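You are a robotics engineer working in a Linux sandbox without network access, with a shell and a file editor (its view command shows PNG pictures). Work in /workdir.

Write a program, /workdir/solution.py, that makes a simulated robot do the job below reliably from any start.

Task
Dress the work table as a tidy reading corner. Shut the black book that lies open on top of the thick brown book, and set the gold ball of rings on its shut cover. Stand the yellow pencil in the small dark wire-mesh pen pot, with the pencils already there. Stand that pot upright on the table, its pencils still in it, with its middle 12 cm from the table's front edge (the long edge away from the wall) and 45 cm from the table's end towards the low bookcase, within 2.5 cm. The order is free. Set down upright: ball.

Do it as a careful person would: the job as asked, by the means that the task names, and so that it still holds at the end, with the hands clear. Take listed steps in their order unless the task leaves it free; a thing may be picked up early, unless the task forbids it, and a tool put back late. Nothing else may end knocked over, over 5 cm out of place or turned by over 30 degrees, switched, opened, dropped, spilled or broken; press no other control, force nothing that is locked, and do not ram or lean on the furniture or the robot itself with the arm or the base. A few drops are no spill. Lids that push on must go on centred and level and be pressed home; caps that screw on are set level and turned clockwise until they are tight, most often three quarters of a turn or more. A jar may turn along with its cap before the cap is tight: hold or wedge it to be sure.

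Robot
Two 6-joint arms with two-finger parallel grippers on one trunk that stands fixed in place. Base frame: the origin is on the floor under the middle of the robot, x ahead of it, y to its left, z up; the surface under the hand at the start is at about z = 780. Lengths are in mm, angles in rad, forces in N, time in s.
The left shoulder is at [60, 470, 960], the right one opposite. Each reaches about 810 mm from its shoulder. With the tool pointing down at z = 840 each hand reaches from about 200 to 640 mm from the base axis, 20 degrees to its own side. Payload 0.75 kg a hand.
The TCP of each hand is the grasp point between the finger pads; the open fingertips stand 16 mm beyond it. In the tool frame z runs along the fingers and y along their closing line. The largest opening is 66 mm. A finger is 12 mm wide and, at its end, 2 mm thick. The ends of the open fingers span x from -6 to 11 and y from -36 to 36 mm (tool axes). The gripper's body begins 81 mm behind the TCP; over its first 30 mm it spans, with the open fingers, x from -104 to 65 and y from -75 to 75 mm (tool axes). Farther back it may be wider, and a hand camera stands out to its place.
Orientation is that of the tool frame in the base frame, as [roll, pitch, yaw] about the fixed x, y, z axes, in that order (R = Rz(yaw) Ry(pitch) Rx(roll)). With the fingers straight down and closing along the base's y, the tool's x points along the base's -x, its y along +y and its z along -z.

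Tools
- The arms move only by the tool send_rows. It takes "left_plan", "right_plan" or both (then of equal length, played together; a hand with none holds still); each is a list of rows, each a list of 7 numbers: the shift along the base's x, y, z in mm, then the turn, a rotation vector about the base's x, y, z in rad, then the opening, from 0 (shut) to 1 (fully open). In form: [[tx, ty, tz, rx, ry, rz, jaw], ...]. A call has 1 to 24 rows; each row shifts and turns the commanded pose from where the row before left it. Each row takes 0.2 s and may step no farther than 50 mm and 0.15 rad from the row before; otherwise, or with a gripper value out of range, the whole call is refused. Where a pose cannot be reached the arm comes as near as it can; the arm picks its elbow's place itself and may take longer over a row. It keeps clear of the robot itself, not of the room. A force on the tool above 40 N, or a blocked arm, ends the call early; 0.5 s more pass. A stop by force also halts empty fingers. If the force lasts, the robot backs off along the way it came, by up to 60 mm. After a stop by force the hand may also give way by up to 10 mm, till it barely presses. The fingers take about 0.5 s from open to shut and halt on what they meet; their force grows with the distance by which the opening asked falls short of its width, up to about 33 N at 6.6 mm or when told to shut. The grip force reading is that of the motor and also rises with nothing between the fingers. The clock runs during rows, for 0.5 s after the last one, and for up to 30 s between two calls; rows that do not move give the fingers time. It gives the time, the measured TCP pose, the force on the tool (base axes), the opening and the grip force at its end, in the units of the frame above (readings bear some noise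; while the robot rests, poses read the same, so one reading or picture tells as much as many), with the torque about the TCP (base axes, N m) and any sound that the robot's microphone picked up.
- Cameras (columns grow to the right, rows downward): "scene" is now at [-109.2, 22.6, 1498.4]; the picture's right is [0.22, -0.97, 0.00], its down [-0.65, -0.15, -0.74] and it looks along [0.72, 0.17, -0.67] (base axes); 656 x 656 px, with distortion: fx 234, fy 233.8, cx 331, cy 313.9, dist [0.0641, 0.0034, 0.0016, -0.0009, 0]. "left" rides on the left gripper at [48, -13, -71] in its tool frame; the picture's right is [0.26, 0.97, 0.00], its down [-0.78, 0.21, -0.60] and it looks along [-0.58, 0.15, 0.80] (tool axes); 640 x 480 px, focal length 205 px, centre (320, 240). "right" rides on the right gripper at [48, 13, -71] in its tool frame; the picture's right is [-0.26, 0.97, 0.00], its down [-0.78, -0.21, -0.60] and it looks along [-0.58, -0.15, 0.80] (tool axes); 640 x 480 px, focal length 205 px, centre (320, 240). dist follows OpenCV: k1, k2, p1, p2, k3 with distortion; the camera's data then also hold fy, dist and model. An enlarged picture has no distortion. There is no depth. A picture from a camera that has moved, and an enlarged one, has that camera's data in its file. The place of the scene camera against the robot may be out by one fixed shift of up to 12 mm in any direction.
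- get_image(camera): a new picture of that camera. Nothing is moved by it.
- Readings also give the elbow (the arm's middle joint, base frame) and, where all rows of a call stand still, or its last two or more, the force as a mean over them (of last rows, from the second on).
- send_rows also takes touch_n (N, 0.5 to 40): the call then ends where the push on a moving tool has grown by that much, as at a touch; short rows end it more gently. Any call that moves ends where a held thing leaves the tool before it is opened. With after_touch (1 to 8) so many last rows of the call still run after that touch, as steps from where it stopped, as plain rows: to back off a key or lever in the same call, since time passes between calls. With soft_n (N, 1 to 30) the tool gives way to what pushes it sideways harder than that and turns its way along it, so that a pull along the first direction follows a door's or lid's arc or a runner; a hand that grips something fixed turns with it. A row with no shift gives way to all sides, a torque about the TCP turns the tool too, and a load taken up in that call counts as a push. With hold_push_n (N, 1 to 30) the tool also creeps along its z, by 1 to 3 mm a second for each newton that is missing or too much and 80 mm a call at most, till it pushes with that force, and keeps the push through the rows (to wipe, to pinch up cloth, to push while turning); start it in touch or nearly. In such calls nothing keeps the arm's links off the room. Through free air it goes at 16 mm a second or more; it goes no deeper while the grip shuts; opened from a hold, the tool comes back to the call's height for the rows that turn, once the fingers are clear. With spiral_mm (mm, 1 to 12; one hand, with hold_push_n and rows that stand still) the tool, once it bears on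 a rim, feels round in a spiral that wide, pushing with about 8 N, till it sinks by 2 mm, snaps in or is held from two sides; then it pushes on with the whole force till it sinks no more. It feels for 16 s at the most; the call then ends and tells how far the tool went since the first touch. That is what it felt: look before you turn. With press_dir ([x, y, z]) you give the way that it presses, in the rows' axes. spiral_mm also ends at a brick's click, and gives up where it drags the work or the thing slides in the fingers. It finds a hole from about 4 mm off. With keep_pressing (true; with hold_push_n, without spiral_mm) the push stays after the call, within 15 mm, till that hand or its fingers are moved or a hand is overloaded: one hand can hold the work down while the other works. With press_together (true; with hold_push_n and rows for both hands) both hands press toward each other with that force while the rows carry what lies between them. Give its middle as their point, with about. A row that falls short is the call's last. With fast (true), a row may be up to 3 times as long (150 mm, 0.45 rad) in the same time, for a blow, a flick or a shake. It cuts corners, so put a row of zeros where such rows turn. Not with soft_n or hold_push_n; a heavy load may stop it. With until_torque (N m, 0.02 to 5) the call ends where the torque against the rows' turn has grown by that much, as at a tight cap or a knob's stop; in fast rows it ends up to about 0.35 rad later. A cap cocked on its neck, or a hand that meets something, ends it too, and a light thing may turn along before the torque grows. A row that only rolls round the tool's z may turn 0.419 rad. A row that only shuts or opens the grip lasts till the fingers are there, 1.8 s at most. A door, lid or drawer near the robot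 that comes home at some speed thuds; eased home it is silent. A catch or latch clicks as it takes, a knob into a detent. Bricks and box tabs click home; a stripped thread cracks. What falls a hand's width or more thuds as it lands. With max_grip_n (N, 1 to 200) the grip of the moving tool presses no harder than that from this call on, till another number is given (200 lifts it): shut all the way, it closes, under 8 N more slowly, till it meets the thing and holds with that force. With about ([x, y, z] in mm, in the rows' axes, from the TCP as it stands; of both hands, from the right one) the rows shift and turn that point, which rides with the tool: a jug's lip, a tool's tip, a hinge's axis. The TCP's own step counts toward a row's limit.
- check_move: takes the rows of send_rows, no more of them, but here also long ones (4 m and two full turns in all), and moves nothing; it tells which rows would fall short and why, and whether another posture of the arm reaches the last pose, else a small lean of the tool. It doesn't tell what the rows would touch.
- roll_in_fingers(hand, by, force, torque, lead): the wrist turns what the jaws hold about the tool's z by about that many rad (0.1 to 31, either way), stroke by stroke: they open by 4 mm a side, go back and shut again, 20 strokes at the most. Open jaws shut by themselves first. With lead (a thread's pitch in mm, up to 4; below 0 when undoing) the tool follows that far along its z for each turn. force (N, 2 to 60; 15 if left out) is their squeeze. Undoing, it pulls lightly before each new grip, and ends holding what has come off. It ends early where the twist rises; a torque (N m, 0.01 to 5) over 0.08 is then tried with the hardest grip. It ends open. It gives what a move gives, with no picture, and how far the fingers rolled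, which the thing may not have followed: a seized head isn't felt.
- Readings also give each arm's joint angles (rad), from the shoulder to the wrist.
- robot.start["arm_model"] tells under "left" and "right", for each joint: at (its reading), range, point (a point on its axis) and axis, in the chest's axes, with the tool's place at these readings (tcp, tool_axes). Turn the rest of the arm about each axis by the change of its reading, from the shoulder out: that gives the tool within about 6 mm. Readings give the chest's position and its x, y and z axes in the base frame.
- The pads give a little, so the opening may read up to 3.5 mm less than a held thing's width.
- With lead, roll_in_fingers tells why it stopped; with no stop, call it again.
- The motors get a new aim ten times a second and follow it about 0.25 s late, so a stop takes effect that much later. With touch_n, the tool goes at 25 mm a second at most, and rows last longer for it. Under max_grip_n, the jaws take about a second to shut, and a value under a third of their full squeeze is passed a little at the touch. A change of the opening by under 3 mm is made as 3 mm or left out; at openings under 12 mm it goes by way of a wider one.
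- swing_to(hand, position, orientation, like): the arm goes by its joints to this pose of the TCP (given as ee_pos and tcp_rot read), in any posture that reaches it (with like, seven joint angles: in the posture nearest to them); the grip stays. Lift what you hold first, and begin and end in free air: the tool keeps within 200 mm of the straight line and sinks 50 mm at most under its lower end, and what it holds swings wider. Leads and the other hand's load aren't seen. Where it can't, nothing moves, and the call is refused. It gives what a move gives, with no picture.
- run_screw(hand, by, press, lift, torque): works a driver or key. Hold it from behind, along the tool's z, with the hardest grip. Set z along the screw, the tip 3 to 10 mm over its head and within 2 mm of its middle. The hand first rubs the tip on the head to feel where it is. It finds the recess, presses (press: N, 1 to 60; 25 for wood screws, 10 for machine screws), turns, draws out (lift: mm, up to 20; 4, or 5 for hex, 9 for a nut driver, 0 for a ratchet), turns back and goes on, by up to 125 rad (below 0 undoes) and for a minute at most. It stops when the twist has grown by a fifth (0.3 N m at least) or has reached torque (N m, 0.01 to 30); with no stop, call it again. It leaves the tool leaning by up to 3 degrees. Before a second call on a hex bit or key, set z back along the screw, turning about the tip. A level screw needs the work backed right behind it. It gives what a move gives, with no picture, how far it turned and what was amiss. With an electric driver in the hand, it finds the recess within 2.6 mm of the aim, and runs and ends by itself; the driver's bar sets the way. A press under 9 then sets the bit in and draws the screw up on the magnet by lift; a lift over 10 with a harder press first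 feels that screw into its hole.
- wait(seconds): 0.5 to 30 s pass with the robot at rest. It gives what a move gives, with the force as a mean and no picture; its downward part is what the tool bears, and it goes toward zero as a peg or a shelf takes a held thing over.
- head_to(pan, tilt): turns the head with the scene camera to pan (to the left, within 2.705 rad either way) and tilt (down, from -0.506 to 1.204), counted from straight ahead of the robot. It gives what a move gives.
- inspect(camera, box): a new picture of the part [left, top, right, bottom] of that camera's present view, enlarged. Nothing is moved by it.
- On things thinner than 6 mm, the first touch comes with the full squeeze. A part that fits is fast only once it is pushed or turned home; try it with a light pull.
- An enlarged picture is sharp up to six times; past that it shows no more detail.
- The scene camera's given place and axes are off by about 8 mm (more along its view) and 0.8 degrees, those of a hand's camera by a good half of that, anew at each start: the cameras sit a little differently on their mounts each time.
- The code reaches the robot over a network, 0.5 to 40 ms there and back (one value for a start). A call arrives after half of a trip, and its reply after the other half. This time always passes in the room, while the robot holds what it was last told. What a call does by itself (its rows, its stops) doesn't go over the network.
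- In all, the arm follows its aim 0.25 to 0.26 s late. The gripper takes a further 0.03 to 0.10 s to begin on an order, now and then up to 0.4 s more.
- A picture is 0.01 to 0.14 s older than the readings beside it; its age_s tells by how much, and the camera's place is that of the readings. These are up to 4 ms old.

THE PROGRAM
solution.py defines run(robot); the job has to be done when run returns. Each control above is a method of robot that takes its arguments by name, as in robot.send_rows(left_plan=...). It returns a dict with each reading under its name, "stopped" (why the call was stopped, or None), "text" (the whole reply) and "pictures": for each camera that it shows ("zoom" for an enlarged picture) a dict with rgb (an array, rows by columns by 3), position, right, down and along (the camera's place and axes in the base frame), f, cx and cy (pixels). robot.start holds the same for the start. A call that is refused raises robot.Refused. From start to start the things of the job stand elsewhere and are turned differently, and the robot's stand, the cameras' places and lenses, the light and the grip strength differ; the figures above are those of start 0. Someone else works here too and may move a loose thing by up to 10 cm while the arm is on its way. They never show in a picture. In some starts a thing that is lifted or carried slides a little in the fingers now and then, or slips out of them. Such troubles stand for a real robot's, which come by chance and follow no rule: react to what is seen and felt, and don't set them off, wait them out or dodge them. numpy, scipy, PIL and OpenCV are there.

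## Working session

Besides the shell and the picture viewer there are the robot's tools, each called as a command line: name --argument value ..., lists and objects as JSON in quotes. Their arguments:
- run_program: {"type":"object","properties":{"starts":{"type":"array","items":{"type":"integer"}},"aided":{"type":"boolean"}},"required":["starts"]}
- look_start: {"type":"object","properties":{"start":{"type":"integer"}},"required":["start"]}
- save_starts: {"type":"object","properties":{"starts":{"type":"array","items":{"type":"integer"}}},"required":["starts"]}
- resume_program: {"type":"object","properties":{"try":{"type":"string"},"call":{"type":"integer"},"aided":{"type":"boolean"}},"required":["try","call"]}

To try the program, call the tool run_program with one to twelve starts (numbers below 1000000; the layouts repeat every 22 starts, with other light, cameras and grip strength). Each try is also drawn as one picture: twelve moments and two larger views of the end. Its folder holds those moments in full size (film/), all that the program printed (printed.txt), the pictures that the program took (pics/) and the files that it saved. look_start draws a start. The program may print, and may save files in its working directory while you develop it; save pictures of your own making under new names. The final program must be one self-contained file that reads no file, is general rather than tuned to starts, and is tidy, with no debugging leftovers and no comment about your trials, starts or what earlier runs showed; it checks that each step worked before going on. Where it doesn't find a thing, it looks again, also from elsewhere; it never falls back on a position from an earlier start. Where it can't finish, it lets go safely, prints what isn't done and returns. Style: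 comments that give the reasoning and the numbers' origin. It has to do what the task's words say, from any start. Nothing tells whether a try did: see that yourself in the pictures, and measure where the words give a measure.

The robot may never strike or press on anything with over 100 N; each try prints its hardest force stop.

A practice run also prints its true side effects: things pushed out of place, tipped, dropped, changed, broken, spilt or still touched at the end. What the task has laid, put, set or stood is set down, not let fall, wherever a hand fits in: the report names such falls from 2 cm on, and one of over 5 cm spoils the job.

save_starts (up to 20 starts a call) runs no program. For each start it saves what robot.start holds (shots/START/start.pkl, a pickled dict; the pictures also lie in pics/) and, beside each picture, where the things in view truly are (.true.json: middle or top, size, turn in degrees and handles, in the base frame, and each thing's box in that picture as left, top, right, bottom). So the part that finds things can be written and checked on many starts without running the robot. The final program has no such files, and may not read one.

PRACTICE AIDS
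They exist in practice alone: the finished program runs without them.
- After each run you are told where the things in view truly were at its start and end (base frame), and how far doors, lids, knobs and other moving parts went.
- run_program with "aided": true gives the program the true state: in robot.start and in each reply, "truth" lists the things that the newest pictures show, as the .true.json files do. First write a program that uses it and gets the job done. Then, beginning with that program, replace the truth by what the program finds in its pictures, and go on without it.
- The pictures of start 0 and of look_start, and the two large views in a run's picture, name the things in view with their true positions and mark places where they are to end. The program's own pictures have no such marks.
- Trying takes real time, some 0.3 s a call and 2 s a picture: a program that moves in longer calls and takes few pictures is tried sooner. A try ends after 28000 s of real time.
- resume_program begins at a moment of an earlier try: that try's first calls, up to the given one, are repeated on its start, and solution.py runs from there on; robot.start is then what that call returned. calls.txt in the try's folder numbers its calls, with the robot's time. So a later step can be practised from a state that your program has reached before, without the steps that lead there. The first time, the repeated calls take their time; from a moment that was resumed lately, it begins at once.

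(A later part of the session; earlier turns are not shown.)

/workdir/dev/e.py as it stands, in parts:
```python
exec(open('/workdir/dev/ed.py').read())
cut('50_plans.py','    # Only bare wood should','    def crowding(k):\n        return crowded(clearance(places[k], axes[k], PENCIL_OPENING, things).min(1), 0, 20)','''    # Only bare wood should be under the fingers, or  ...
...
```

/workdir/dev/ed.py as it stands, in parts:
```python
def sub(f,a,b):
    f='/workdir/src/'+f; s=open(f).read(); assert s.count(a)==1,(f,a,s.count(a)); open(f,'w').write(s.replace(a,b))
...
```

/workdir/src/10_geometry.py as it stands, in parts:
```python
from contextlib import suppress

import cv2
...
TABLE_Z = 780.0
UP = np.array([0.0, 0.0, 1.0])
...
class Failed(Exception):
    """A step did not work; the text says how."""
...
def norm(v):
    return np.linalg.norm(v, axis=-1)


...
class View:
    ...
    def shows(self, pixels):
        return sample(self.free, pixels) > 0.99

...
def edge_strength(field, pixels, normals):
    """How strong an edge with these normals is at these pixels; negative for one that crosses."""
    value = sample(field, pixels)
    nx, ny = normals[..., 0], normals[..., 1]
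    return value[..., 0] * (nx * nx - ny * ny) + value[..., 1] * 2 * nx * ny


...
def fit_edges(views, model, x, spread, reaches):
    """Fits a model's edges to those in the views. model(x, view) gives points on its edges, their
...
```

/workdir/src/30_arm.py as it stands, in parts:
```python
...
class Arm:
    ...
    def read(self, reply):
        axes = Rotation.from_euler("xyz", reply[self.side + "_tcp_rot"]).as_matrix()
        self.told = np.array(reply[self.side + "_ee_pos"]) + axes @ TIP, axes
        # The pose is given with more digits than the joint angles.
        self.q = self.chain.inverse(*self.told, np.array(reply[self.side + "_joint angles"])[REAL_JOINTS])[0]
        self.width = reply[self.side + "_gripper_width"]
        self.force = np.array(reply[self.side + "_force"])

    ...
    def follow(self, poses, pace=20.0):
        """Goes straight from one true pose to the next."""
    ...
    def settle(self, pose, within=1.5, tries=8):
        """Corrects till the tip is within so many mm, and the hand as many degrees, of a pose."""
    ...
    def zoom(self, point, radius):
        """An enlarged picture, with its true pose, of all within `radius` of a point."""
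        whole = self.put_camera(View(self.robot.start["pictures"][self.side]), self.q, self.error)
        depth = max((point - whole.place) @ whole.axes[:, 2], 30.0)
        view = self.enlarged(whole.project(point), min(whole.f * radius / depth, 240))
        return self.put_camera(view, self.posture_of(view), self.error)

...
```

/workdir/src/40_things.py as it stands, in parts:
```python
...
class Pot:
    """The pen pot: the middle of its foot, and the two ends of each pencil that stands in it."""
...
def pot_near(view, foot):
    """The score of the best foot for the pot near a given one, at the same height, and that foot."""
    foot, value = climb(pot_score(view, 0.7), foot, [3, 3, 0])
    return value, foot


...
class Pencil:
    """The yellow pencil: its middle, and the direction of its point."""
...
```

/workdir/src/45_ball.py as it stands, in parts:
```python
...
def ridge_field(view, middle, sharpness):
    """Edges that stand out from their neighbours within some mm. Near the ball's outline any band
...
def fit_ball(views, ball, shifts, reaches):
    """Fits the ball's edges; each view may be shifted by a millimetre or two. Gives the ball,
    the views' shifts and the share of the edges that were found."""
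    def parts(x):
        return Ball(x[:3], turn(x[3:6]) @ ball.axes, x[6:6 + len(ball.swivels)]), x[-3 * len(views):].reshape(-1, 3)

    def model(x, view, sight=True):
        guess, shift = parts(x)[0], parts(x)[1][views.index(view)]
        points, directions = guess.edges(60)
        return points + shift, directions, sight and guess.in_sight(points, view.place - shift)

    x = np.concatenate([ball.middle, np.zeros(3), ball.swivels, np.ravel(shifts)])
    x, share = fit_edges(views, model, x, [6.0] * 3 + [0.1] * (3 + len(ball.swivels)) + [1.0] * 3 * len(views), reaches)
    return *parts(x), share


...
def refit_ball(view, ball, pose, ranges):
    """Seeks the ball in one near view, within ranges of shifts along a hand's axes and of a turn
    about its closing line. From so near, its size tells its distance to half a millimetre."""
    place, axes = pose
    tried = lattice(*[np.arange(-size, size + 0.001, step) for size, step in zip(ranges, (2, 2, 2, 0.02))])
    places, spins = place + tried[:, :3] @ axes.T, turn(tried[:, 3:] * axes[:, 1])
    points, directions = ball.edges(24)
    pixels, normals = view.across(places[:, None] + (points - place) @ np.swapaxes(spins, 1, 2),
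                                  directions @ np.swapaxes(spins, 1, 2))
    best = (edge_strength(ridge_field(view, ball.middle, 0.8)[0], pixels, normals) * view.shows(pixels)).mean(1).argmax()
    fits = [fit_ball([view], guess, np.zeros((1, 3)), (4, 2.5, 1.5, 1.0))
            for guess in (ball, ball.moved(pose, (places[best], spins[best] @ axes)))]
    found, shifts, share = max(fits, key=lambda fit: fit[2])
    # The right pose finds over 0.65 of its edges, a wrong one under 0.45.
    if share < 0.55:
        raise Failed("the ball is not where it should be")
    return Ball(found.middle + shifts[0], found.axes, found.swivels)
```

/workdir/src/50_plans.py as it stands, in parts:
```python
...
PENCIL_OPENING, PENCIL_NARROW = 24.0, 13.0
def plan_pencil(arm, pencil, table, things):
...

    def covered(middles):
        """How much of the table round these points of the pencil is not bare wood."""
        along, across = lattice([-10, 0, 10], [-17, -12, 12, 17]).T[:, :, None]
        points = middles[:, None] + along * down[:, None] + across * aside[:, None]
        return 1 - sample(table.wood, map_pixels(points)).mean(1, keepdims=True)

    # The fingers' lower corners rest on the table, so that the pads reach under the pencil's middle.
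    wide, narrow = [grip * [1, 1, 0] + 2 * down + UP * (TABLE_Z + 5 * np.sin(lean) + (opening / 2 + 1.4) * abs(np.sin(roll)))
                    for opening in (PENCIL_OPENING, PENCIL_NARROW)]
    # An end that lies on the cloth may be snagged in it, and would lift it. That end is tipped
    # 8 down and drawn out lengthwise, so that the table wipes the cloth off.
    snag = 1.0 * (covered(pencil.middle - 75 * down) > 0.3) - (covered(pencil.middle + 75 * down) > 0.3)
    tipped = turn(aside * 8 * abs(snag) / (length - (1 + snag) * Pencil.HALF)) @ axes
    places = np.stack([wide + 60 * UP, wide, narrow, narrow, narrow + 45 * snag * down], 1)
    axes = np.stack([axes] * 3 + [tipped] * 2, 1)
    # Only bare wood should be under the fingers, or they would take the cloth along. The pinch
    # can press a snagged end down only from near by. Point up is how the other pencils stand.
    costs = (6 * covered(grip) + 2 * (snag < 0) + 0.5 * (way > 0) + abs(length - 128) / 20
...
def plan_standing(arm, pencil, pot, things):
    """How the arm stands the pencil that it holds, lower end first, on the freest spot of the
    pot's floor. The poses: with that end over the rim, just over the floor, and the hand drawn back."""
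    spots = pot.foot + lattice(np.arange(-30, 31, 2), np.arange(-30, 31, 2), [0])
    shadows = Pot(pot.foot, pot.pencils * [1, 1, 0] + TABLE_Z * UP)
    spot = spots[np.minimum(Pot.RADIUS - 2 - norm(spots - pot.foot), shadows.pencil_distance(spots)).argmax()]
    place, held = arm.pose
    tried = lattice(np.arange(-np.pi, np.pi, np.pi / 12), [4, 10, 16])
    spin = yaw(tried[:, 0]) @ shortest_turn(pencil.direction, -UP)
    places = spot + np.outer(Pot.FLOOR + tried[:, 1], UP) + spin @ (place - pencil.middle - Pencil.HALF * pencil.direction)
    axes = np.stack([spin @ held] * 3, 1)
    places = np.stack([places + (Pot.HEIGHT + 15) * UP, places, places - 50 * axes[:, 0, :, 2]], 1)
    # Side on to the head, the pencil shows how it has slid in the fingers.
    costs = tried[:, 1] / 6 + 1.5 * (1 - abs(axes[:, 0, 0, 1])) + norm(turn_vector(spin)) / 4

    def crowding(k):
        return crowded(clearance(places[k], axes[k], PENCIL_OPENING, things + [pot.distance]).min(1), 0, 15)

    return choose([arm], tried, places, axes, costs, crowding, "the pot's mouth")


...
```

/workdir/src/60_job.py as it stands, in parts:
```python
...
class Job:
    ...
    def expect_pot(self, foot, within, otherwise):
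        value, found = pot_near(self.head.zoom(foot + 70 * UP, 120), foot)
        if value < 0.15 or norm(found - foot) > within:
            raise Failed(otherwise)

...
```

```bash
cd /workdir && cat src/60_job.py; cat dev/check.py
```

```text
# ---------------------------------------------------------------- the job

ABOVE_ALL = 975.0  # 25 over the highest thing in the way, a pencil in the pot
FROM_FRONT, FROM_END = 120.0, 450.0  # where the pot is to stand


def raised(pose, height):
    return pose[0] + height * UP, pose[1]


def backed(pose, distance):
    return pose[0] - distance * pose[1][:, 2], pose[1]


class Job:
    def __init__(self, robot):
        self.robot = robot
        self.arms = [Arm(robot, side) for side in ("left", "right")]
        self.away = set(self.arms)  # the arms that aren't parked
        self.head = self.sweep = self.table = self.goal = None
        self.book = self.last_book = self.pot = self.pencil = self.ball = self.ball_middle = None
        self.steps = {"stand the pot in its place": (self.pot_placed, self.move_pot),
                      "shut the black book": (self.book_shut, self.shut_book),
                      "stand the yellow pencil in the pot": (self.pencil_stood, self.stand_pencil),
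                      "set the ball on the book": (self.ball_set, self.set_ball)}
        self.undone = list(self.steps)

    # ---- getting about

    def swing(self, arm, pose, pace=30.0):
        self.away.add(arm)
        arm.swing(pose, pace)

    def park(self, arm):
        """Out of the head's view of the things, and tilted to see the table's front edge."""
        if arm in self.away:
            arm.follow([self.overhead(arm, arm.pose)])
            arm.swing((np.array([290.0, np.sign(arm.chain.shoulder[1]) * 500, 1100]), turn([0, 0.3, 0]) @ TOOL_DOWN))
            self.away.remove(arm)

    def look_out(self, arm):
        """Brings a hand high over its half of the things."""
        self.swing(arm, (np.array([400.0, np.sign(arm.chain.shoulder[1]) * 250 - 50, 1060]), TOOL_DOWN))

    def overhead(self, arm, pose):
        """A pose lifted till the whole hand is above all things, and drawn in as far as the reach asks."""
        place, axes = pose
        lowest = place[2] + (hand_points(WIDEST) @ axes.T)[:, 2].min()
        inward = unit((arm.chain.shoulder - place) * [1, 1, 0])
        places = place + max(ABOVE_ALL - lowest, 0) * UP + np.outer(np.arange(0, 200, 10), inward)
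        slack = arm.posture(places, np.tile(axes, (len(places), 1, 1)))[1]
        return places[np.argmax(slack > 0.05)], axes

    def sight(self, arm):
        """Where too little wood is in view, a sighting from a posture near by still holds."""
        try:
            arm.sight(self.table)
        except Failed:
            if abs(arm.q - arm.q_sighted).max() > 0.6:
                raise

    def go_to(self, arm, pose):
        """Comes down on a pose from above. A large move spoils the arm's calibration, so it
        sights the table before it goes down, and again when it is there."""
        arm.approaches.append(pose)
        self.swing(arm, self.overhead(arm, pose))
        self.sight(arm)
        arm.follow([pose])
        self.sight(arm)

    def recover(self):
        """After a failure: each hand takes back what it holds, lets go, draws back and parks."""
        for arm in [arm for arm in self.arms if arm in self.away]:
            if arm.holds:
                with suppress(Failed):
                    arm.take_back()
            with suppress(Failed):
                arm.open_to(max(arm.opening, BALL_OPENING))
                if arm.pose[0][2] < ABOVE_ALL:
                    arm.follow([backed(arm.pose, 40)], 8)
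            with suppress(Failed):
                self.park(arm)

    # ---- looking

    def from_around(self, arm, look):
        """Gives look() from where the hand is, or else from one of some places near by."""
        place, axes = arm.pose
        for shift in ([-30, 90, 20], [40, -90, 40], [-50, 0, 70]):
            with suppress(Failed):
                return look()
            self.swing(arm, (place + shift, axes))
        return look()

    def draw_map(self):
        for arm in self.arms:
            self.park(arm)
        self.sweep = self.head.sweep()
        self.table = GrainMap(self.sweep)

    def calibrate(self):
        """Makes the cameras, the fingers and the map agree, and finds where the pot belongs."""
        self.head = Head(self.robot)
        self.draw_map()
        sightings = []
        for arm in self.arms:
            self.look_out(arm)
            self.from_around(arm, arm.find_fingers)
            arm.feel_play()
            sightings.append(self.from_around(arm, lambda: arm.sight(self.table)))
            self.park(arm)
            with suppress(Failed):
                sightings.append(arm.sight(self.table))
        self.head.level(sightings)
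        # The book is the largest thing of known size, and so gives the map its scale.
        with suppress(Failed):
            guesses = guess_open_book([self.head.posed(view) for view in self.sweep])
            self.head.rescale(fit_open_book(self.head.zoom(guesses[0].hinge, 210), guesses)[1])
        self.table = GrainMap([self.head.posed(view) for view in self.sweep])
        for arm in self.arms:
            arm.forget()
            self.from_around(arm, lambda: arm.sight(self.table))
        # The low bookcase stands on the left, and the left hand parks over that corner.
        left = self.arms[0]
        corner, to_wall, to_end = self.from_around(left, lambda: find_corner(left.sight(self.table)[0]))
        self.goal = corner + FROM_FRONT * to_wall - FROM_END * to_end

    def seek(self, find, *known):
        """Gives find(views, zoom, *known) for the head, or else for a hand that looks down from
        high up; None if the thing is not to be seen."""
        with suppress(Failed):
            return find(self.sweep, self.head.zoom, *known)
        for arm in self.arms:
            self.look_out(arm)
            arm.open_to(WIDEST)
            try:
                return find([arm.sight(self.table)[0]], arm.zoom, *known)
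            except Failed:
                continue
            finally:
                self.park(arm)
        return None

    def survey(self):
        """Finds all things afresh, and what is still to do."""
        self.draw_map()
        self.book = self.seek(find_book, self.last_book)
        self.last_book = self.book or self.last_book
        self.ball, self.ball_middle = None, self.seek(self.spot_ball)
        self.pot = self.seek(find_pot)
        self.pencil = self.pot and self.seek(find_pencil, self.pot)
        if self.pencil_stood():
            self.pot.pencils = np.concatenate([self.pot.pencils, [self.pencil.ends]])
        self.undone = [name for name, (done, _) in self.steps.items() if not done()]

    def spot_ball(self, views, _):
        """Roughly where the ball is, on the shut book or else on the table."""
        if self.book_shut():
            with suppress(Failed):
                middle = spot_ball(views, Book.TOP + Ball.STANDS)
                if self.book.distance(middle - (Ball.STANDS + 1) * UP) < 2:
                    return middle
        return spot_ball(views, TABLE_Z + Ball.STANDS)

    def look_at_ball(self):
        """The ball's whole pose, from the head and the nearer hand; views are added till it is sure."""
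        middle = self.ball_middle
        arm = min(self.arms, key=lambda arm: norm(arm.chain.shoulder - middle))
        views, bearing = [self.head.zoom(middle, 70)], azimuth(middle - arm.chain.shoulder)
        arm.open_to(WIDEST)
        for swerve in (-0.6, 0.6, 0.0):
            pose = middle + 147 * UP - 20 * heading(bearing + swerve), yaw(bearing + swerve) @ TOOL_DOWN
            self.swing(arm, self.overhead(arm, pose))
            self.sight(arm)
            views.append(arm.zoom(middle, 68))
            for guess in (middle, centre_ball(views, middle)):
                ball, _, share = find_ball(views, guess)
                if share > 0.68:
                    return ball
        raise Failed("the ball's rings can't be made out")

    def ball_at_hand(self, arm, ball):
        """The ball as the hand sees it from near by. If held, it may have slid or swung in the pinch."""
        view, (place, axes) = arm.zoom(ball.middle, 62), arm.pose
        for finger in finger_points(arm.width, [0, 60]):
            view.hide(place + finger @ axes.T)
        return refit_ball(view, ball, arm.pose, (8, 0, 6, 0.5) if arm.holds else (10, 10, 10, 0))

    def distances(self, *but):
        """The distance functions of the things that a hand has to keep clear of."""
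        found = [thing.distance for thing in (self.book, self.pot) if thing and thing not in but]
        if self.ball_middle is not None and self.ball not in but:
            found.append(lambda points: norm(points - self.ball_middle) - 50)
        return found

    # ---- the steps, each with the test that it is done

    def pot_placed(self):
        # Half of the 25 allowed; the rest is for the errors of the map and the table's corner.
        return self.pot is not None and norm(self.pot.foot - self.goal) < 12

    def expect_pot(self, foot, within, otherwise):
        value, found = pot_near(self.head.zoom(foot + 70 * UP, 120), foot)
        if value < 0.15 or norm(found - foot) > within:
            raise Failed(otherwise)

    def move_pot(self):
        if self.pot is None:
            raise Failed("the pen pot is not to be found")
        if self.pencil and not self.pencil.stands and line_distance(self.goal, *self.pencil.ends) < 50:
            raise Failed("the yellow pencil lies where the pot belongs")
        plan = plan_pot(self.arms, self.pot, self.goal, self.distances(self.pot))
        arm, (above, hold, lifted, over, down, off) = plan.arm, plan.poses
        arm.open_to(POT_OPENING)
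        self.go_to(arm, above)
        shift = spot_pot([arm.zoom(self.pot.foot + 50 * UP, 110)]) - self.pot.foot
        if norm(shift) > 8:
            raise Failed("the pot is no longer where it was")
        hold, lifted = (hold[0] + shift, hold[1]), (lifted[0] + shift, lifted[1])
        arm.follow([raised(hold, 32)], 10)
        arm.settle(raised(hold, 32), 3.0, 4)
        arm.follow([hold], 8)
        arm.settle(hold, 2.5, 3)
        self.expect_pot(self.pot.foot, 8, "the pot is no longer where it was")
        arm.grip()
        arm.follow([lifted], 6)
        arm.settle(lifted, 4.0, 3)
        arm.follow([over], 12)
        self.sight(arm)
        arm.follow([raised(down, 8)], 5)
        arm.settle(raised(down, 8), 3.0, 3)
        arm.touch_down(down)
        arm.open_to(POT_OPENING)
        arm.follow([off], 8)

    def book_shut(self):
        return self.book is not None and self.book.angle == 0

    def shut_book(self):
        if self.book is None:
            raise Failed("the black book is not to be found")
        plan = plan_cover(self.arms, self.book, self.distances(self.book))
        arm, poses = plan.arm, plan.poses
        arm.open_to(FORK_ENTRY)
        self.go_to(arm, poses[0])
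        arm.follow(poses[1:2], 10)
        arm.settle(poses[1], 2.0, 5)
        view, (place, axes) = self.head.zoom(self.book.hinge, 210), arm.pose
        view.hide(place + hand_points(FORK_ENTRY) @ axes.T)
        if norm(fit_open_book(view, [self.book])[0].cover_corners() - self.book.cover_corners()).max() > 8:
            raise Failed("the cover is no longer where it was")
        arm.follow(poses[2:3], 8)
        arm.open_to(FORK_OPENING)
        arm.follow(poses[3:10], 14)
        self.sight(arm)
        arm.follow(poses[10:12], 8)
        arm.settle(poses[11], 2.5, 2)
        arm.follow(poses[12:13], 5)
        arm.follow(poses[13:], 10)

    def pencil_stood(self):
        return self.pencil is not None and self.pencil.stands

    def stand_pencil(self):
        if self.pencil is None:
            raise Failed("the yellow pencil or the pot is not to be found")
        arm = min(self.arms, key=lambda arm: norm(arm.chain.shoulder - self.pot.foot))
        plan = plan_pencil(arm, self.pencil, self.table, self.distances())
        arm.open_to(PENCIL_OPENING)
        self.go_to(arm, plan.poses[0])
        view = arm.zoom(self.pencil.middle, 110)
        pencil, score = refit_pencil(view, self.pencil, plan.poses[1][0], UP, [4, 10, 0.1])
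        if score < 0.2:
            raise Failed("the pencil is no longer where it was")
        across = np.cross(UP, pencil.direction)
        shift = across * ((pencil.middle - plan.poses[1][0]) @ across)
        wide, narrow, tipped, drawn = [(place + shift, axes) for place, axes in plan.poses[1:]]
        arm.follow([raised(wide, 12)], 10)
        arm.settle(raised(wide, 12), 2.0, 5)
        arm.touch_down(wide)
        # A hand that is rolled stands on one finger, and gets lower as that one is drawn in.
        arm.open_to(PENCIL_NARROW)
        arm.touch_down(narrow)
        arm.grip()
        pencil, held = Pencil(pencil.middle, plan.x[0] * pencil.direction), arm.pose
        over = plan_standing(arm, pencil, self.pot, self.distances(self.pot)).poses[0]
        if apart(narrow, drawn) > 1:
            arm.follow([tipped], 12)
            arm.follow([drawn], 5)
        arm.follow([raised(drawn, 50), self.overhead(arm, drawn)], 12)
        arm.swing(raised(over, 45), 20)
        self.sight(arm)
        # The fingers hide its lower end from the hand's camera, so the head looks.
        pencil, held = pencil.moved(held, arm.pose), arm.pose
        pencil, score = refit_pencil(self.head.zoom(pencil.middle, 130), pencil, held[0], held[1][:, 1], [30, 8, 0.5])
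        if score < 0.15 or not arm.holds:
            raise Failed("the pencil is not in the fingers")
        over, inside, back = plan_standing(arm, pencil, self.pot, self.distances(self.pot)).poses
        arm.follow([over], 10)
        self.sight(arm)
        arm.settle(over, 1.5, 5)
        arm.follow([inside], 6)
        arm.open_to(PENCIL_OPENING)
        arm.follow([back], 8)

    def ball_set(self):
        """Upright, and on the cover with 2 cm to spare."""
        if not self.book_shut() or self.ball_middle is None or self.ball_middle[2] < Book.TOP:
            return False
        with suppress(Failed):
            self.ball = self.ball or self.look_at_ball()
            off = abs((self.ball.middle - self.book.middle) @ np.transpose([self.book.out, self.book.side]))
            return self.ball.tilt < np.radians(6) and off[0] < 45 and off[1] < 85
        return False

    def set_ball(self):
        if self.ball_middle is None:
            raise Failed("the ball is not to be found")
        ball = self.ball = self.ball or self.look_at_ball()
        plan = plan_ball(self.arms, ball, self.book.middle, self.distances(ball))
        arm, (before, hold, *way, over, down) = plan.arm, plan.poses
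        for other in set(self.arms) - {arm}:
            self.park(other)
        arm.open_to(BALL_OPENING)
        self.go_to(arm, before)
        # The fingers clear the band by only 5 a side; the second look is from just short of it.
        for pace in (8, 3):
            found = self.ball_at_hand(arm, ball)
            spin = found.axes @ ball.axes.T
            hold, ball = (found.middle + spin @ (hold[0] - ball.middle), spin @ hold[1]), found
            if norm(backed(hold, 14)[0] - arm.pose[0]) > 3:
                arm.follow([backed(hold, 14)], pace)
            arm.settle(backed(hold, 14), 1.2)
        arm.follow([hold], 3)
        arm.settle(hold, 1.5, 3)
        arm.grip()
        held = arm.pose
        arm.follow(way, 10)
        self.sight(arm)
        arm.follow([raised(over, 5)], 10)
        # The ball tips over from a tilt of 5 degrees, so how it hangs is measured twice.
        for height in (14, 6):
            self.sight(arm)
            ball, held = self.ball_at_hand(arm, ball.moved(held, arm.pose)), arm.pose
            spin = shortest_turn(ball.up, UP)
            down = self.book.middle + Ball.STANDS * UP + spin @ (held[0] - ball.middle), spin @ held[1]
            arm.follow([raised(down, height)], 4)
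            arm.settle(raised(down, height), 1.5, 5)
        arm.touch_down(down)
        # Barely open, the fingers steady it while it rocks.
        arm.open_to(14.0)
        arm.open_to(BALL_OPENING)
        arm.follow([backed(arm.pose, 45)], 5)

    def work(self):
        """Does what a fresh look shows to be undone, till nothing is or the tries are used up."""
        tries = dict.fromkeys(self.steps, 0)
        self.calibrate()
        while True:
            self.survey()
            # Each step gets two tries in a row and six in all: another may clear the way for it.
            ready = [name for name in self.undone
                     if tries[name] < 6 and (self.steps[name][1] != self.set_ball or self.book_shut())]
            if not ready:
                return
            name = min(ready, key=lambda name: tries[name] // 2)
            tries[name] += 1
            try:
                self.steps[name][1]()
            except (Failed, self.robot.Refused) as failure:
                print(f"Trying to {name}: {failure}.")
                self.recover()


def run(robot):
    job = Job(robot)
    try:
        job.work()
    except (Failed, robot.Refused) as failure:
        print(f"Giving up: {failure}.")
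    finally:
        job.recover()
    print("Not done: " + "; ".join(job.undone) + "." if job.undone else "The reading corner is dressed.")
import ast,builtins,sys,symtable
src=open('/workdir/solution.py').read(); g={}; exec(compile(src,'solution.py','exec'),g); assert 'run' in g
def walk(t):
    for s in t.get_symbols():
        if s.is_global() and s.is_referenced() and s.get_name() not in g and not hasattr(builtins,s.get_name()): print('UNDEFINED',s.get_name(),'in',t.get_name())
    for c in t.get_children(): walk(c)
walk(symtable.symtable(src,'s','exec')); print('ok',src.count('\n'),'lines')
```

```bash
cd /workdir && cat dev/full.py; cat dev/ed.py; cat runs/021_start49/dev.txt | cut -c1-200 | head -90; awk 'length>118 {print FILENAME": "FNR": "length}' src/*.py
```

```text
import sys
np.set_printoptions(precision=1)
_F=open('dev.txt','w'); _R=[None]
def _say(*a): print(len(_R[0].L),*a,file=_F,flush=True)
def _spy(owner,name,fmt):
    f=getattr(owner,name) if owner else globals()[name]
    def w(*a,**k):
        try: r=f(*a,**k)
        except Failed as e: _say(name,'FAILED',e); raise
        t=fmt(r,*a)
        if t is not None: _say(name,t)
        return r
    setattr(owner,name,w) if owner else globals().__setitem__(name,w)
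for _n in ('plan_pot','plan_cover','plan_pencil','plan_standing','plan_ball'): _spy(None,_n,lambda p,*a:f'{p.arm.side} {[round(float(v),2) for v in p.x]} {p.cost:.1f}')
_spy(None,'find_ball',lambda r,v,m:f'{len(v)} {r[0].middle} tilt {np.degrees(r[0].tilt):.1f} share {r[2]:.2f}')
_spy(None,'refit_pencil',lambda r,v,p,*a:f'{r[0].ends[1]-p.ends[1]} {r[1]:.2f}')
_spy(None,'find_pot',lambda r,*a:None)
_spy(None,'find_book',lambda r,*a:None)
_spy(None,'find_pencil',lambda r,*a:None)
_spy(None,'standing_pencil',lambda r,v,p:f'{r[0]:.2f}' if r[0]>0.2 else None)
_spy(None,'pot_near',lambda r,v,f:f'{r[1]-f} {r[0]:.2f}' if sys._getframe(2).f_code.co_name=='expect_pot' else None)
_spy(None,'refit_ball',lambda r,v,b,p,x:f'{(r.middle-b.middle)@p[1]} {np.degrees(turn_vector(r.axes@b.axes.T))@p[1]}')
_spy(Job,'survey',lambda r,j:f'pot {j.pot and j.pot.foot[:2]-j.goal[:2]} pencil {j.pencil and j.pencil.middle} book {j.book and j.book.x[:2]} {j.book and np.degrees(j.book.x[2:])} ball {j.ball_middle}')
_spy(Arm,'touch_down',lambda r,a,p:f'{a.pose[0]-p[0]} {np.degrees(norm(turn_vector(a.pose[1]@p[1].T))):.1f}')
_spy(Arm,'grip',lambda r,a:f'{a.width}')
_spy(Arm,'sight',lambda r,*a:None if len(r[1])>100 else f'only {len(r[1])}')
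_spy(Arm,'send',lambda r,*a:None)
_spy(Arm,'settle',lambda r,a,p,*x:None if r else f'short {(a.pose[0]-p[0])@p[1]}')
def go(robot):
    _R[0]=robot; _run(robot)
def sub(f,a,b):
    f='/workdir/src/'+f; s=open(f).read(); assert s.count(a)==1,(f,a,s.count(a)); open(f,'w').write(s.replace(a,b))
def cut(f,a,b,new):
    f='/workdir/src/'+f; s=open(f).read(); i=s.index(a); j=s.index(b,i+1) if b else len(s); open(f,'w').write(s[:i]+new+s[j:])
51 survey pot [207.9 -98.2] pencil [528.9 261.2 784. ] book [ 407.8 -100.6] [360.5 169.6] ball [ 271.  -236.   828.5]
51 plan_pot left [1.57, -0.2, 1.0, 0.0] 0.1
63 pot_near [0.2 0.  0. ] 0.53
64 grip 3.3
75 touch_down [ 0.7  0.3 -0.9] 0.8
86 survey pot [3.3 0. ] pencil [525.8 256.5 784. ] book [ 407.7 -100.6] [360.5 169.5] ball [ 271.  -236.   828.5]
86 plan_cover right [-1.0, 1.0, 65.0, 0.5, -0.6, 0.0] 1.6
114 survey pot [3.3 0. ] pencil [530.2 262.6 784. ] book [408.7 -89.6] [359.   0.] ball [ 270.  -254.   828.5]
114 plan_pencil left [-1.0, 128.0, 0.55, -0.0] 1.1
123 refit_pencil [-0.5  1.   0. ] 0.57
128 touch_down [ 0.9 -0.2 -0.4] 0.4
131 touch_down [ 0.7 -0.3 -0.4] 0.6
132 grip 6.0
132 plan_standing left [-2.36, 4.0] 1.3
141 refit_pencil [  1.5 -13.3  -4. ] 0.65
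141 plan_standing left [0.0, 4.0] 0.7
156 standing_pencil 0.68
156 survey pot [ 3.5 -0.4] pencil [336.  194.4 871.6] book [408.7 -89.6] [359.   0.] ball [ 270.  -254.   828.5]
162 find_ball 2 [ 270.2 -253.5  828.8] tilt 38.9 share 0.87
162 plan_ball right [1.0, 4.71, 0.4, -1.0, 0.0] 3.2
170 refit_ball [-2.7 -0.  -2.5] [ 0.  -0.3  0.1]
172 refit_ball [ 0.3 -0.1  0.5] [0.  0.2 0. ]
174 grip 9.1
183 refit_ball [ 1.4  0.4 -1.3] [-0.7 -0.5 -0.2]
188 refit_ball [-0.1 -0.2 -0.5] [-0.1  0.1  0.1]
192 touch_down [-2.4  2.2  0. ] 0.4
204 standing_pencil 0.68
210 find_ball 2 [470.9 -87.7 889. ] tilt 0.3 share 0.77
210 survey pot [ 3.5 -0.4] pencil [336.  194.4 871.6] book [407.7 -89.6] [358.3   0. ] ball [473.  -89.  887.5]
src/45_ball.py: 162: 120
src/45_ball.py: 211: 121
src/50_plans.py: 164: 125
src/50_plans.py: 192: 123
```

```bash
cd /workdir && cp -r src dev/src_ctx5 && python - <<'E'
exec(open('/workdir/dev/ed.py').read())
sub('10_geometry.py','from contextlib import suppress\n','''"""Dresses the work table as a reading corner.

The head camera maps the table's wood grain, and each hand finds its true pose by matching its own
pictures against that map. Four steps follow, each chosen after a fresh look at all the things:

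- the pen pot is pinched by its wall and set in its place;
- the open fingers, used as a fork, carry the black book's cover over;
- the yellow pencil is picked up and stood in the pot;
- the ball is pinched by one of its rings and stood upright on the shut cover.

A step that the next look doesn't show as done is tried again, from another side where there is one.
"""

from contextlib import suppress
''')
sub('45_ball.py','''    x, share = fit_edges(views, model, x, [6.0] * 3 + [0.1] * (3 + len(ball.swivels)) + [1.0] * 3 * len(views), reaches)
''','''    spread = [6.0] * 3 + [0.1] * (3 + len(ball.swivels)) + [1.0] * 3 * len(views)
    x, share = fit_edges(views, model, x, spread, reaches)
''')
sub('45_ball.py','''    best = (edge_strength(ridge_field(view, ball.middle, 0.8)[0], pixels, normals) * view.shows(pixels)).mean(1).argmax()
''','''    strength = edge_strength(ridge_field(view, ball.middle, 0.8)[0], pixels, normals)
    best = (strength * view.shows(pixels)).mean(1).argmax()
''')
sub('50_plans.py','''    wide, narrow = [grip * [1, 1, 0] + 2 * down + UP * (TABLE_Z + 5 * np.sin(lean) + (opening / 2 + 1.4) * abs(np.sin(roll)))
                    for opening in (PENCIL_OPENING, PENCIL_NARROW)]
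''','''    level = grip * [1, 1, 0] + 2 * down + UP * (TABLE_Z + 5 * np.sin(lean))
    wide, narrow = [level + UP * (opening / 2 + 1.4) * abs(np.sin(roll))
                    for opening in (PENCIL_OPENING, PENCIL_NARROW)]
''')
sub('50_plans.py','''    places = spot + np.outer(Pot.FLOOR + tried[:, 1], UP) + spin @ (place - pencil.middle - Pencil.HALF * pencil.direction)
''','''    places = spot + np.outer(Pot.FLOOR + tried[:, 1], UP) + spin @ (place - pencil.ends[1])
''')
sub('60_job.py','''    def expect_pot(self, foot, within, otherwise):
        value, found = pot_near(self.head.zoom(foot + 70 * UP, 120), foot)
        if value < 0.15 or norm(found - foot) > within:
            raise Failed(otherwise)
''','''    def expect_pot(self):
        """A last look by the head, since someone may have moved the pot while the arm was on its way."""
        value, foot = pot_near(self.head.zoom(self.pot.foot + 70 * UP, 120), self.pot.foot)
        if value < 0.15 or norm(foot - self.pot.foot) > 8:
            raise Failed("the pot is no longer where it was")
''')
sub('60_job.py','''        self.expect_pot(self.pot.foot, 8, "the pot is no longer where it was")
''','''        self.expect_pot()
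''')
sub('60_job.py','''        arm.settle(over, 1.5, 5)
        arm.follow([inside], 6)
''','''        arm.settle(over, 1.5, 5)
        self.expect_pot()
        arm.follow([inside], 6)
''')
E
./mk full; awk 'length>118 {print FILENAME": "FNR": "length}' src/*.py
```

```text
ok 2082 lines
```

run_program --starts '[110,112,113,115,118,119]'

```text
start 110: the program ran to its end; ended at 326 s after 220 calls; force stops 0; side effects: none; picture: runs/023_start110/film.png
truly, at the start (base frame, mm): pencil middle [575.0, 253.0, 784.0], turned -160.0 degrees; pen pot middle [580.0, 100.0, 829.0], turned -90.0 degrees; cover of marsh and meadowsweet middle [400.0, -101.0, 859.0], turned to 163.7 degrees (shut 0.0, open 185.0); ring ball ornament middle [319.0, -166.0, 828.0], turned -157.0 degrees; book middle [529.0, -101.0, 825.0], turned -90.0 degrees; work table top top [666.0, -50.0, 780.0], turned -90.0 degrees; middle swivel ring middle [319.0, -166.0, 828.0], turned to -0.0 degrees (shut 0.0, open 360.0); inner swivel ring middle [319.0, -166.0, 828.0], turned to -0.0 degrees (shut 0.0, open 360.0); outer swivel ring middle [319.0, -166.0, 828.0], turned to -0.0 degrees (shut 0.0, open 360.0); pages of marsh and meadowsweet middle [527.0, -101.0, 833.0], turned to -0.0 degrees (shut 0.0, open 180.0); pencil middle [570.0, 84.0, 857.0], turned -91.0 degrees; cover of the far side of the moor middle [524.0, -100.0, 819.0], turned to -0.0 degrees (shut 0.0, open 185.0); pencil middle [583.0, 83.0, 856.0], turned -99.0 degrees; pages of the far side of the moor middle [518.0, -100.0, 809.0], turned to -0.0 degrees (shut 0.0, open 180.0); book middle [520.0, -100.0, 790.0], turned -90.0 degrees
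truly, at the end (base frame, mm): pencil middle [387.0, 212.0, 857.0], turned 86.0 degrees; pen pot middle [373.0, 197.0, 829.0], turned -93.0 degrees; cover of marsh and meadowsweet middle [535.0, -97.0, 837.0], turned to -0.0 degrees (shut 0.0, open 185.0); ring ball ornament middle [531.0, -98.0, 887.0], turned -156.0 degrees; book middle [531.0, -97.0, 825.0], turned -91.0 degrees; work table top top [666.0, -50.0, 780.0], turned -90.0 degrees; spray bottle trigger middle [593.0, -709.0, 1005.0], turned to -0.0 degrees (shut 0.0, open 20.0); pencil middle [362.0, 182.0, 856.0], turned -97.0 degrees; spray bottle middle [580.0, -675.0, 915.0], turned 110.0 degrees; pencil middle [373.0, 180.0, 856.0], turned -103.0 degrees; sponge middle [570.0, -525.0, 796.0]
truly, parts that move: cover of marsh and meadowsweet turns from 0 (shut) to 185 (open) degrees: 163.7 at the start, -0 to 163.7 on the way, -0 at the end; middle swivel ring turns from 0 (shut) to 360 (open) degrees: -0 at the start, -0 to -0 on the way, -0 at the end; inner swivel ring turns from 0 (shut) to 360 (open) degrees: -0 at the start, -0 to -0 on the way, -0 at the end; outer swivel ring turns from 0 (shut) to 360 (open) degrees: -0 at the start, -0 to -0 on the way, -0 at the end; pages of marsh and meadowsweet turns from 0 (shut) to 180 (open) degrees: -0 at the start, -0 to -0 on the way, -0 at the end; cover of the far side of the moor turns from 0 (shut) to 185 (open) degrees: -0 at the start, -0 to -0 on the way, -0 at the end; pages of the far side of the moor turns from 0 (shut) to 180 (open) degrees: -0 at the start, -0 to -0 on the way, -0 at the end; spray bottle trigger turns from 0 (shut) to 20 (open) degrees: -0 at the start, -0 to -0 on the way, -0 at the end
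The reading corner is dressed.

start 112: the program ran to its end; ended at 339 s after 221 calls; force stops 0; side effects: none; picture: runs/023_start112/film.png
truly, at the start (base frame, mm): pencil middle [538.0, 144.0, 784.0], turned -43.0 degrees; pen pot middle [530.0, 0.0, 829.0], turned -90.0 degrees; cover of marsh and meadowsweet middle [346.0, -201.0, 841.0], turned to 179.0 degrees (shut 0.0, open 185.0); ring ball ornament middle [274.0, -204.0, 810.0], turned 98.0 degrees; book middle [479.0, -201.0, 825.0], turned -90.0 degrees; work table top top [616.0, -150.0, 780.0], turned -90.0 degrees; outer swivel ring middle [274.0, -204.0, 810.0], turned to 64.8 degrees (shut 0.0, open 360.0); middle swivel ring middle [274.0, -204.0, 810.0], turned to 28.2 degrees (shut 0.0, open 360.0); inner swivel ring middle [274.0, -204.0, 810.0], turned to -10.3 degrees (shut 0.0, open 360.0); pages of marsh and meadowsweet middle [477.0, -201.0, 833.0], turned to -0.0 degrees (shut 0.0, open 180.0); cover of the far side of the moor middle [474.0, -200.0, 819.0], turned to -0.0 degrees (shut 0.0, open 185.0); pages of the far side of the moor middle [468.0, -200.0, 809.0], turned to -0.0 degrees (shut 0.0, open 180.0); pencil middle [520.0, -16.0, 857.0], turned -91.0 degrees; book middle [470.0, -200.0, 790.0], turned -90.0 degrees; pencil middle [533.0, -17.0, 856.0], turned -99.0 degrees; loan card middle [530.0, -410.0, 781.0], turned -96.0 degrees
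truly, at the end (base frame, mm): pencil middle [311.0, 114.0, 858.0], turned -93.0 degrees; pen pot middle [327.0, 98.0, 829.0], turned -83.0 degrees; cover of marsh and meadowsweet middle [484.0, -199.0, 837.0], turned to -0.0 degrees (shut 0.0, open 185.0); ring ball ornament middle [477.0, -197.0, 887.0], turned 81.0 degrees; book middle [480.0, -199.0, 825.0], turned -91.0 degrees; work table top top [616.0, -150.0, 780.0], turned -90.0 degrees; sponge middle [520.0, -625.0, 796.0]; loan card middle [530.0, -410.0, 781.0], turned -96.0 degrees; middle swivel ring middle [477.0, -197.0, 887.0], turned to 30.7 degrees (shut 0.0, open 360.0); inner swivel ring middle [477.0, -197.0, 887.0], turned to -11.7 degrees (shut 0.0, open 360.0); outer swivel ring middle [477.0, -197.0, 887.0], turned to 67.7 degrees (shut 0.0, open 360.0); spray bottle middle [530.0, -775.0, 915.0], turned 110.0 degrees; rubber stamp middle [605.0, -515.0, 819.0], turned -78.0 degrees; pages of marsh and meadowsweet middle [478.0, -199.0, 833.0], turned to -0.0 degrees (shut 0.0, open 180.0)
truly, parts that move: cover of marsh and meadowsweet turns from 0 (shut) to 185 (open) degrees: 179 at the start, -0 to 179 on the way, -0 at the end; outer swivel ring turns from 0 (shut) to 360 (open) degrees: 64.8 at the start, 64.8 to 67.7 on the way, 67.7 at the end; middle swivel ring turns from 0 (shut) to 360 (open) degrees: 28.2 at the start, 28.2 to 30.7 on the way, 30.7 at the end; inner swivel ring turns from 0 (shut) to 360 (open) degrees: -10.3 at the start, -11.7 to -10.3 on the way, -11.7 at the end; pages of marsh and meadowsweet turns from 0 (shut) to 180 (open) degrees: -0 at the start, -0 to -0 on the way, -0 at the end; cover of the far side of the moor turns from 0 (shut) to 185 (open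) degrees: -0 at the start, -0 to -0 on the way, -0 at the end; pages of the far side of the moor turns from 0 (shut) to 180 (open) degrees: -0 at the start, -0 to -0 on the way, -0 at the end; spray bottle trigger turns from 0 (shut) to 20 (open) degrees: -0 at the start, -0 to -0 on the way, -0 at the end
The reading corner is dressed.

start 113: the program ran to its end; ended at 328 s after 219 calls; force stops 0; side effects: none; picture: runs/023_start113/film.png
truly, at the start (base frame, mm): pencil middle [565.0, 171.0, 784.0], turned 30.0 degrees; pen pot middle [530.0, 50.0, 829.0], turned -90.0 degrees; cover of marsh and meadowsweet middle [611.0, -151.0, 834.0], turned to 185.0 degrees (shut 0.0, open 185.0); ring ball ornament middle [316.0, -203.0, 828.0], turned -52.0 degrees; book middle [478.0, -146.0, 825.0], turned 88.0 degrees; outer swivel ring middle [316.0, -203.0, 828.0], turned to -0.0 degrees (shut 0.0, open 360.0); middle swivel ring middle [316.0, -203.0, 828.0], turned to -0.0 degrees (shut 0.0, open 360.0); inner swivel ring middle [316.0, -203.0, 828.0], turned to -0.0 degrees (shut 0.0, open 360.0); pages of marsh and meadowsweet middle [480.0, -146.0, 833.0], turned to -0.0 degrees (shut 0.0, open 180.0); cover of the far side of the moor middle [474.0, -150.0, 819.0], turned to -0.0 degrees (shut 0.0, open 185.0); pages of the far side of the moor middle [468.0, -150.0, 809.0], turned to -0.0 degrees (shut 0.0, open 180.0); book middle [470.0, -150.0, 790.0], turned -90.0 degrees; pencil middle [520.0, 34.0, 857.0], turned -91.0 degrees; pencil middle [533.0, 33.0, 856.0], turned -99.0 degrees; loan card middle [530.0, -360.0, 781.0], turned -96.0 degrees
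truly, at the end (base frame, mm): pencil middle [304.0, 134.0, 857.0], turned 87.0 degrees; pen pot middle [319.0, 148.0, 829.0], turned -95.0 degrees; cover of marsh and meadowsweet middle [474.0, -143.0, 837.0], turned to -0.0 degrees (shut 0.0, open 185.0); ring ball ornament middle [476.0, -143.0, 887.0], turned -121.0 degrees; book middle [478.0, -143.0, 825.0], turned 89.0 degrees; work table top top [616.0, -100.0, 780.0], turned -90.0 degrees; spray bottle trigger middle [543.0, -759.0, 1005.0], turned to -0.0 degrees (shut 0.0, open 20.0); sponge middle [520.0, -575.0, 796.0]; spray bottle middle [530.0, -725.0, 915.0], turned 110.0 degrees; loan card middle [530.0, -360.0, 781.0], turned -96.0 degrees; rubber stamp middle [605.0, -465.0, 819.0], turned -78.0 degrees; pencil middle [312.0, 133.0, 856.0], turned -94.0 degrees; pencil middle [324.0, 131.0, 856.0], turned -100.0 degrees
truly, parts that move: cover of marsh and meadowsweet turns from 0 (shut) to 185 (open) degrees: 185 at the start, -0 to 185 on the way, -0 at the end; outer swivel ring turns from 0 (shut) to 360 (open) degrees: -0 at the start, -0 to -0 on the way, -0 at the end; middle swivel ring turns from 0 (shut) to 360 (open) degrees: -0 at the start, -0 to -0 on the way, -0 at the end; inner swivel ring turns from 0 (shut) to 360 (open) degrees: -0 at the start, -0 to -0 on the way, -0 at the end; pages of marsh and meadowsweet turns from 0 (shut) to 180 (open) degrees: -0 at the start, -0 to -0 on the way, -0 at the end; cover of the far side of the moor turns from 0 (shut) to 185 (open) degrees: -0 at the start, -0 to -0 on the way, -0 at the end; pages of the far side of the moor turns from 0 (shut) to 180 (open) degrees: -0 at the start, -0 to -0 on the way, -0 at the end; embosser lever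 turns from 0 (shut) to 34 (open) degrees: -0 at the start, -0 to -0 on the way, -0 at the end
The reading corner is dressed.

start 115: the program ran to its end; ended at 322 s after 217 calls; force stops 0; side effects: none; picture: runs/023_start115/film.png
truly, at the start (base frame, mm): pencil middle [537.0, 259.0, 786.0], turned 55.0 degrees; pen pot middle [530.0, 100.0, 829.0], turned -90.0 degrees; cover of marsh and meadowsweet middle [348.0, -101.0, 852.0], turned to 169.5 degrees (shut 0.0, open 185.0); ring ball ornament middle [277.0, -237.0, 829.0], turned 129.0 degrees; book middle [479.0, -101.0, 825.0], turned -90.0 degrees; work table top top [616.0, -50.0, 780.0], turned -90.0 degrees; outer swivel ring middle [277.0, -237.0, 829.0], turned to 0.4 degrees (shut 0.0, open 360.0); middle swivel ring middle [277.0, -237.0, 829.0], turned to 0.0 degrees (shut 0.0, open 360.0); inner swivel ring middle [277.0, -237.0, 829.0], turned to 0.4 degrees (shut 0.0, open 360.0); pages of marsh and meadowsweet middle [477.0, -101.0, 833.0], turned to -0.0 degrees (shut 0.0, open 180.0); cover of the far side of the moor middle [474.0, -100.0, 819.0], turned to -0.0 degrees (shut 0.0, open 185.0); pages of the far side of the moor middle [468.0, -100.0, 809.0], turned to -0.0 degrees (shut 0.0, open 180.0); pencil middle [520.0, 84.0, 857.0], turned -91.0 degrees; pencil middle [533.0, 83.0, 856.0], turned -99.0 degrees; loan card middle [530.0, -310.0, 781.0], turned -96.0 degrees
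truly, at the end (base frame, mm): pencil middle [308.0, 181.0, 859.0], turned -85.0 degrees; pen pot middle [322.0, 198.0, 829.0], turned -86.0 degrees; cover of marsh and meadowsweet middle [486.0, -92.0, 837.0], turned to -0.0 degrees (shut 0.0, open 185.0); ring ball ornament middle [480.0, -89.0, 887.0], turned 128.0 degrees; book middle [482.0, -92.0, 825.0], turned -90.0 degrees; work table top top [616.0, -50.0, 780.0], turned -90.0 degrees; spray bottle middle [530.0, -675.0, 915.0], turned 110.0 degrees; sponge middle [520.0, -525.0, 796.0]; pencil middle [315.0, 181.0, 856.0], turned -87.0 degrees; pencil middle [327.0, 181.0, 856.0], turned -94.0 degrees; rubber stamp middle [605.0, -415.0, 819.0], turned -78.0 degrees
truly, parts that move: cover of marsh and meadowsweet turns from 0 (shut) to 185 (open) degrees: 169.5 at the start, -0 to 169.5 on the way, -0 at the end; outer swivel ring turns from 0 (shut) to 360 (open) degrees: 0.4 at the start, 0.3 to 0.4 on the way, 0.3 at the end; middle swivel ring turns from 0 (shut) to 360 (open) degrees: 0 at the start, 0 to 0 on the way, -0 at the end; inner swivel ring turns from 0 (shut) to 360 (open) degrees: 0.4 at the start, 0.3 to 0.4 on the way, 0.3 at the end; pages of marsh and meadowsweet turns from 0 (shut) to 180 (open) degrees: -0 at the start, -0 to -0 on the way, -0 at the end; cover of the far side of the moor turns from 0 (shut) to 185 (open) degrees: -0 at the start, -0 to -0 on the way, -0 at the end; pages of the far side of the moor turns from 0 (shut) to 180 (open) degrees: -0 at the start, -0 to -0 on the way, -0 at the end; spray bottle trigger turns from 0 (shut) to 20 (open) degrees: -0 at the start, -0 to -0 on the way, -0 at the end
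The reading corner is dressed.

start 118: the program ran to its end; ended at 367 s after 251 calls; force stops 0; side effects: none; picture: runs/023_start118/film.png
truly, at the start (base frame, mm): pencil middle [604.0, 176.0, 784.0], turned -3.0 degrees; pen pot middle [580.0, 50.0, 829.0], turned -90.0 degrees; cover of marsh and meadowsweet middle [397.0, -151.0, 834.0], turned to 185.0 degrees (shut 0.0, open 185.0); ring ball ornament middle [355.0, -308.0, 828.0], turned -157.0 degrees; book middle [529.0, -151.0, 825.0], turned -90.0 degrees; work table top top [666.0, -100.0, 780.0], turned -90.0 degrees; inner swivel ring middle [355.0, -308.0, 828.0], turned to 0.0 degrees (shut 0.0, open 360.0); middle swivel ring middle [355.0, -308.0, 828.0], turned to 0.0 degrees (shut 0.0, open 360.0); outer swivel ring middle [355.0, -308.0, 828.0], turned to 4.4 degrees (shut 0.0, open 360.0); pages of marsh and meadowsweet middle [527.0, -151.0, 833.0], turned to -0.0 degrees (shut 0.0, open 180.0); cover of the far side of the moor middle [524.0, -150.0, 819.0], turned to -0.0 degrees (shut 0.0, open 185.0); pages of the far side of the moor middle [518.0, -150.0, 809.0], turned to -0.0 degrees (shut 0.0, open 180.0); book middle [520.0, -150.0, 790.0], turned -90.0 degrees; pencil middle [570.0, 34.0, 857.0], turned -91.0 degrees; pencil middle [583.0, 33.0, 856.0], turned -99.0 degrees; loan card middle [580.0, -360.0, 781.0], turned -96.0 degrees
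truly, at the end (base frame, mm): pencil middle [346.0, 135.0, 861.0], turned 43.0 degrees; pen pot middle [368.0, 143.0, 829.0], turned -95.0 degrees; cover of marsh and meadowsweet middle [542.0, -165.0, 837.0], turned to -0.0 degrees (shut 0.0, open 185.0); ring ball ornament middle [538.0, -163.0, 887.0], turned -158.0 degrees; book middle [538.0, -165.0, 825.0], turned -88.0 degrees; work table top top [666.0, -100.0, 780.0], turned -90.0 degrees; sponge middle [570.0, -575.0, 796.0]; spray bottle middle [580.0, -725.0, 915.0], turned 110.0 degrees
truly, parts that move: cover of marsh and meadowsweet turns from 0 (shut) to 185 (open) degrees: 185 at the start, -0 to 185 on the way, -0 at the end; inner swivel ring turns from 0 (shut) to 360 (open) degrees: 0 at the start, 0 to 0 on the way, 0 at the end; middle swivel ring turns from 0 (shut) to 360 (open) degrees: 0 at the start, 0 to 0 on the way, 0 at the end; outer swivel ring turns from 0 (shut) to 360 (open) degrees: 4.4 at the start, 4.4 to 4.4 on the way, 4.4 at the end; pages of marsh and meadowsweet turns from 0 (shut) to 180 (open) degrees: -0 at the start, -0 to -0 on the way, -0 at the end; cover of the far side of the moor turns from 0 (shut) to 185 (open) degrees: -0 at the start, -0 to -0 on the way, -0 at the end; pages of the far side of the moor turns from 0 (shut) to 180 (open) degrees: -0 at the start, -0 to -0 on the way, -0 at the end; lamp shade turns from 0 (shut) to 55 (open) degrees: -0 at the start, -0 to -0 on the way, -0 at the end
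Trying to stand the yellow pencil in the pot: the fingers shut on nothing.
The reading corner is dressed.

start 119: the program ran to its end; ended at 323 s after 218 calls; force stops 0; side effects: none; picture: runs/023_start119/film.png
truly, at the start (base frame, mm): pencil middle [587.0, 212.0, 784.0], turned -36.0 degrees; pen pot middle [580.0, 100.0, 829.0], turned -90.0 degrees; cover of marsh and meadowsweet middle [398.0, -101.0, 855.0], turned to 166.8 degrees (shut 0.0, open 185.0); ring ball ornament middle [341.0, -237.0, 829.0], turned 73.0 degrees; book middle [529.0, -101.0, 825.0], turned -90.0 degrees; work table top top [666.0, -50.0, 780.0], turned -90.0 degrees; inner swivel ring middle [341.0, -237.0, 829.0], turned to -0.0 degrees (shut 0.0, open 360.0); outer swivel ring middle [341.0, -237.0, 829.0], turned to -0.0 degrees (shut 0.0, open 360.0); middle swivel ring middle [341.0, -237.0, 829.0], turned to -0.0 degrees (shut 0.0, open 360.0); pages of marsh and meadowsweet middle [527.0, -101.0, 833.0], turned to -0.0 degrees (shut 0.0, open 180.0); cover of the far side of the moor middle [524.0, -100.0, 819.0], turned to -0.0 degrees (shut 0.0, open 185.0); pages of the far side of the moor middle [518.0, -100.0, 809.0], turned to -0.0 degrees (shut 0.0, open 180.0); book middle [520.0, -100.0, 790.0], turned -90.0 degrees; pencil middle [570.0, 84.0, 857.0], turned -91.0 degrees; pencil middle [583.0, 83.0, 856.0], turned -99.0 degrees
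truly, at the end (base frame, mm): pencil middle [356.0, 177.0, 858.0], turned 87.0 degrees; pen pot middle [374.0, 191.0, 829.0], turned -80.0 degrees; cover of marsh and meadowsweet middle [534.0, -94.0, 837.0], turned to -0.0 degrees (shut 0.0, open 185.0); ring ball ornament middle [530.0, -95.0, 887.0], turned 122.0 degrees; book middle [530.0, -94.0, 825.0], turned -92.0 degrees; work table top top [666.0, -50.0, 780.0], turned -90.0 degrees; spray bottle trigger middle [592.0, -710.0, 1005.0], turned to -0.0 degrees (shut 0.0, open 20.0); spray bottle middle [580.0, -675.0, 915.0], turned 110.0 degrees; pencil middle [365.0, 176.0, 856.0], turned -95.0 degrees; pencil middle [374.0, 175.0, 856.0], turned -98.0 degrees; sponge middle [570.0, -525.0, 796.0]
truly, parts that move: cover of marsh and meadowsweet turns from 0 (shut) to 185 (open) degrees: 166.8 at the start, -0 to 166.8 on the way, -0 at the end; inner swivel ring turns from 0 (shut) to 360 (open) degrees: -0 at the start, -0 to -0 on the way, -0 at the end; outer swivel ring turns from 0 (shut) to 360 (open) degrees: -0 at the start, -0 to -0 on the way, -0 at the end; middle swivel ring turns from 0 (shut) to 360 (open) degrees: -0 at the start, -0 to -0 on the way, 0 at the end; pages of marsh and meadowsweet turns from 0 (shut) to 180 (open) degrees: -0 at the start, -0 to -0 on the way, -0 at the end; cover of the far side of the moor turns from 0 (shut) to 185 (open) degrees: -0 at the start, -0 to -0 on the way, -0 at the end; pages of the far side of the moor turns from 0 (shut) to 180 (open) degrees: -0 at the start, -0 to -0 on the way, -0 at the end; spray bottle trigger turns from 0 (shut) to 20 (open) degrees: -0 at the start, -0 to -0 on the way, -0 at the end
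The reading corner is dressed.
```

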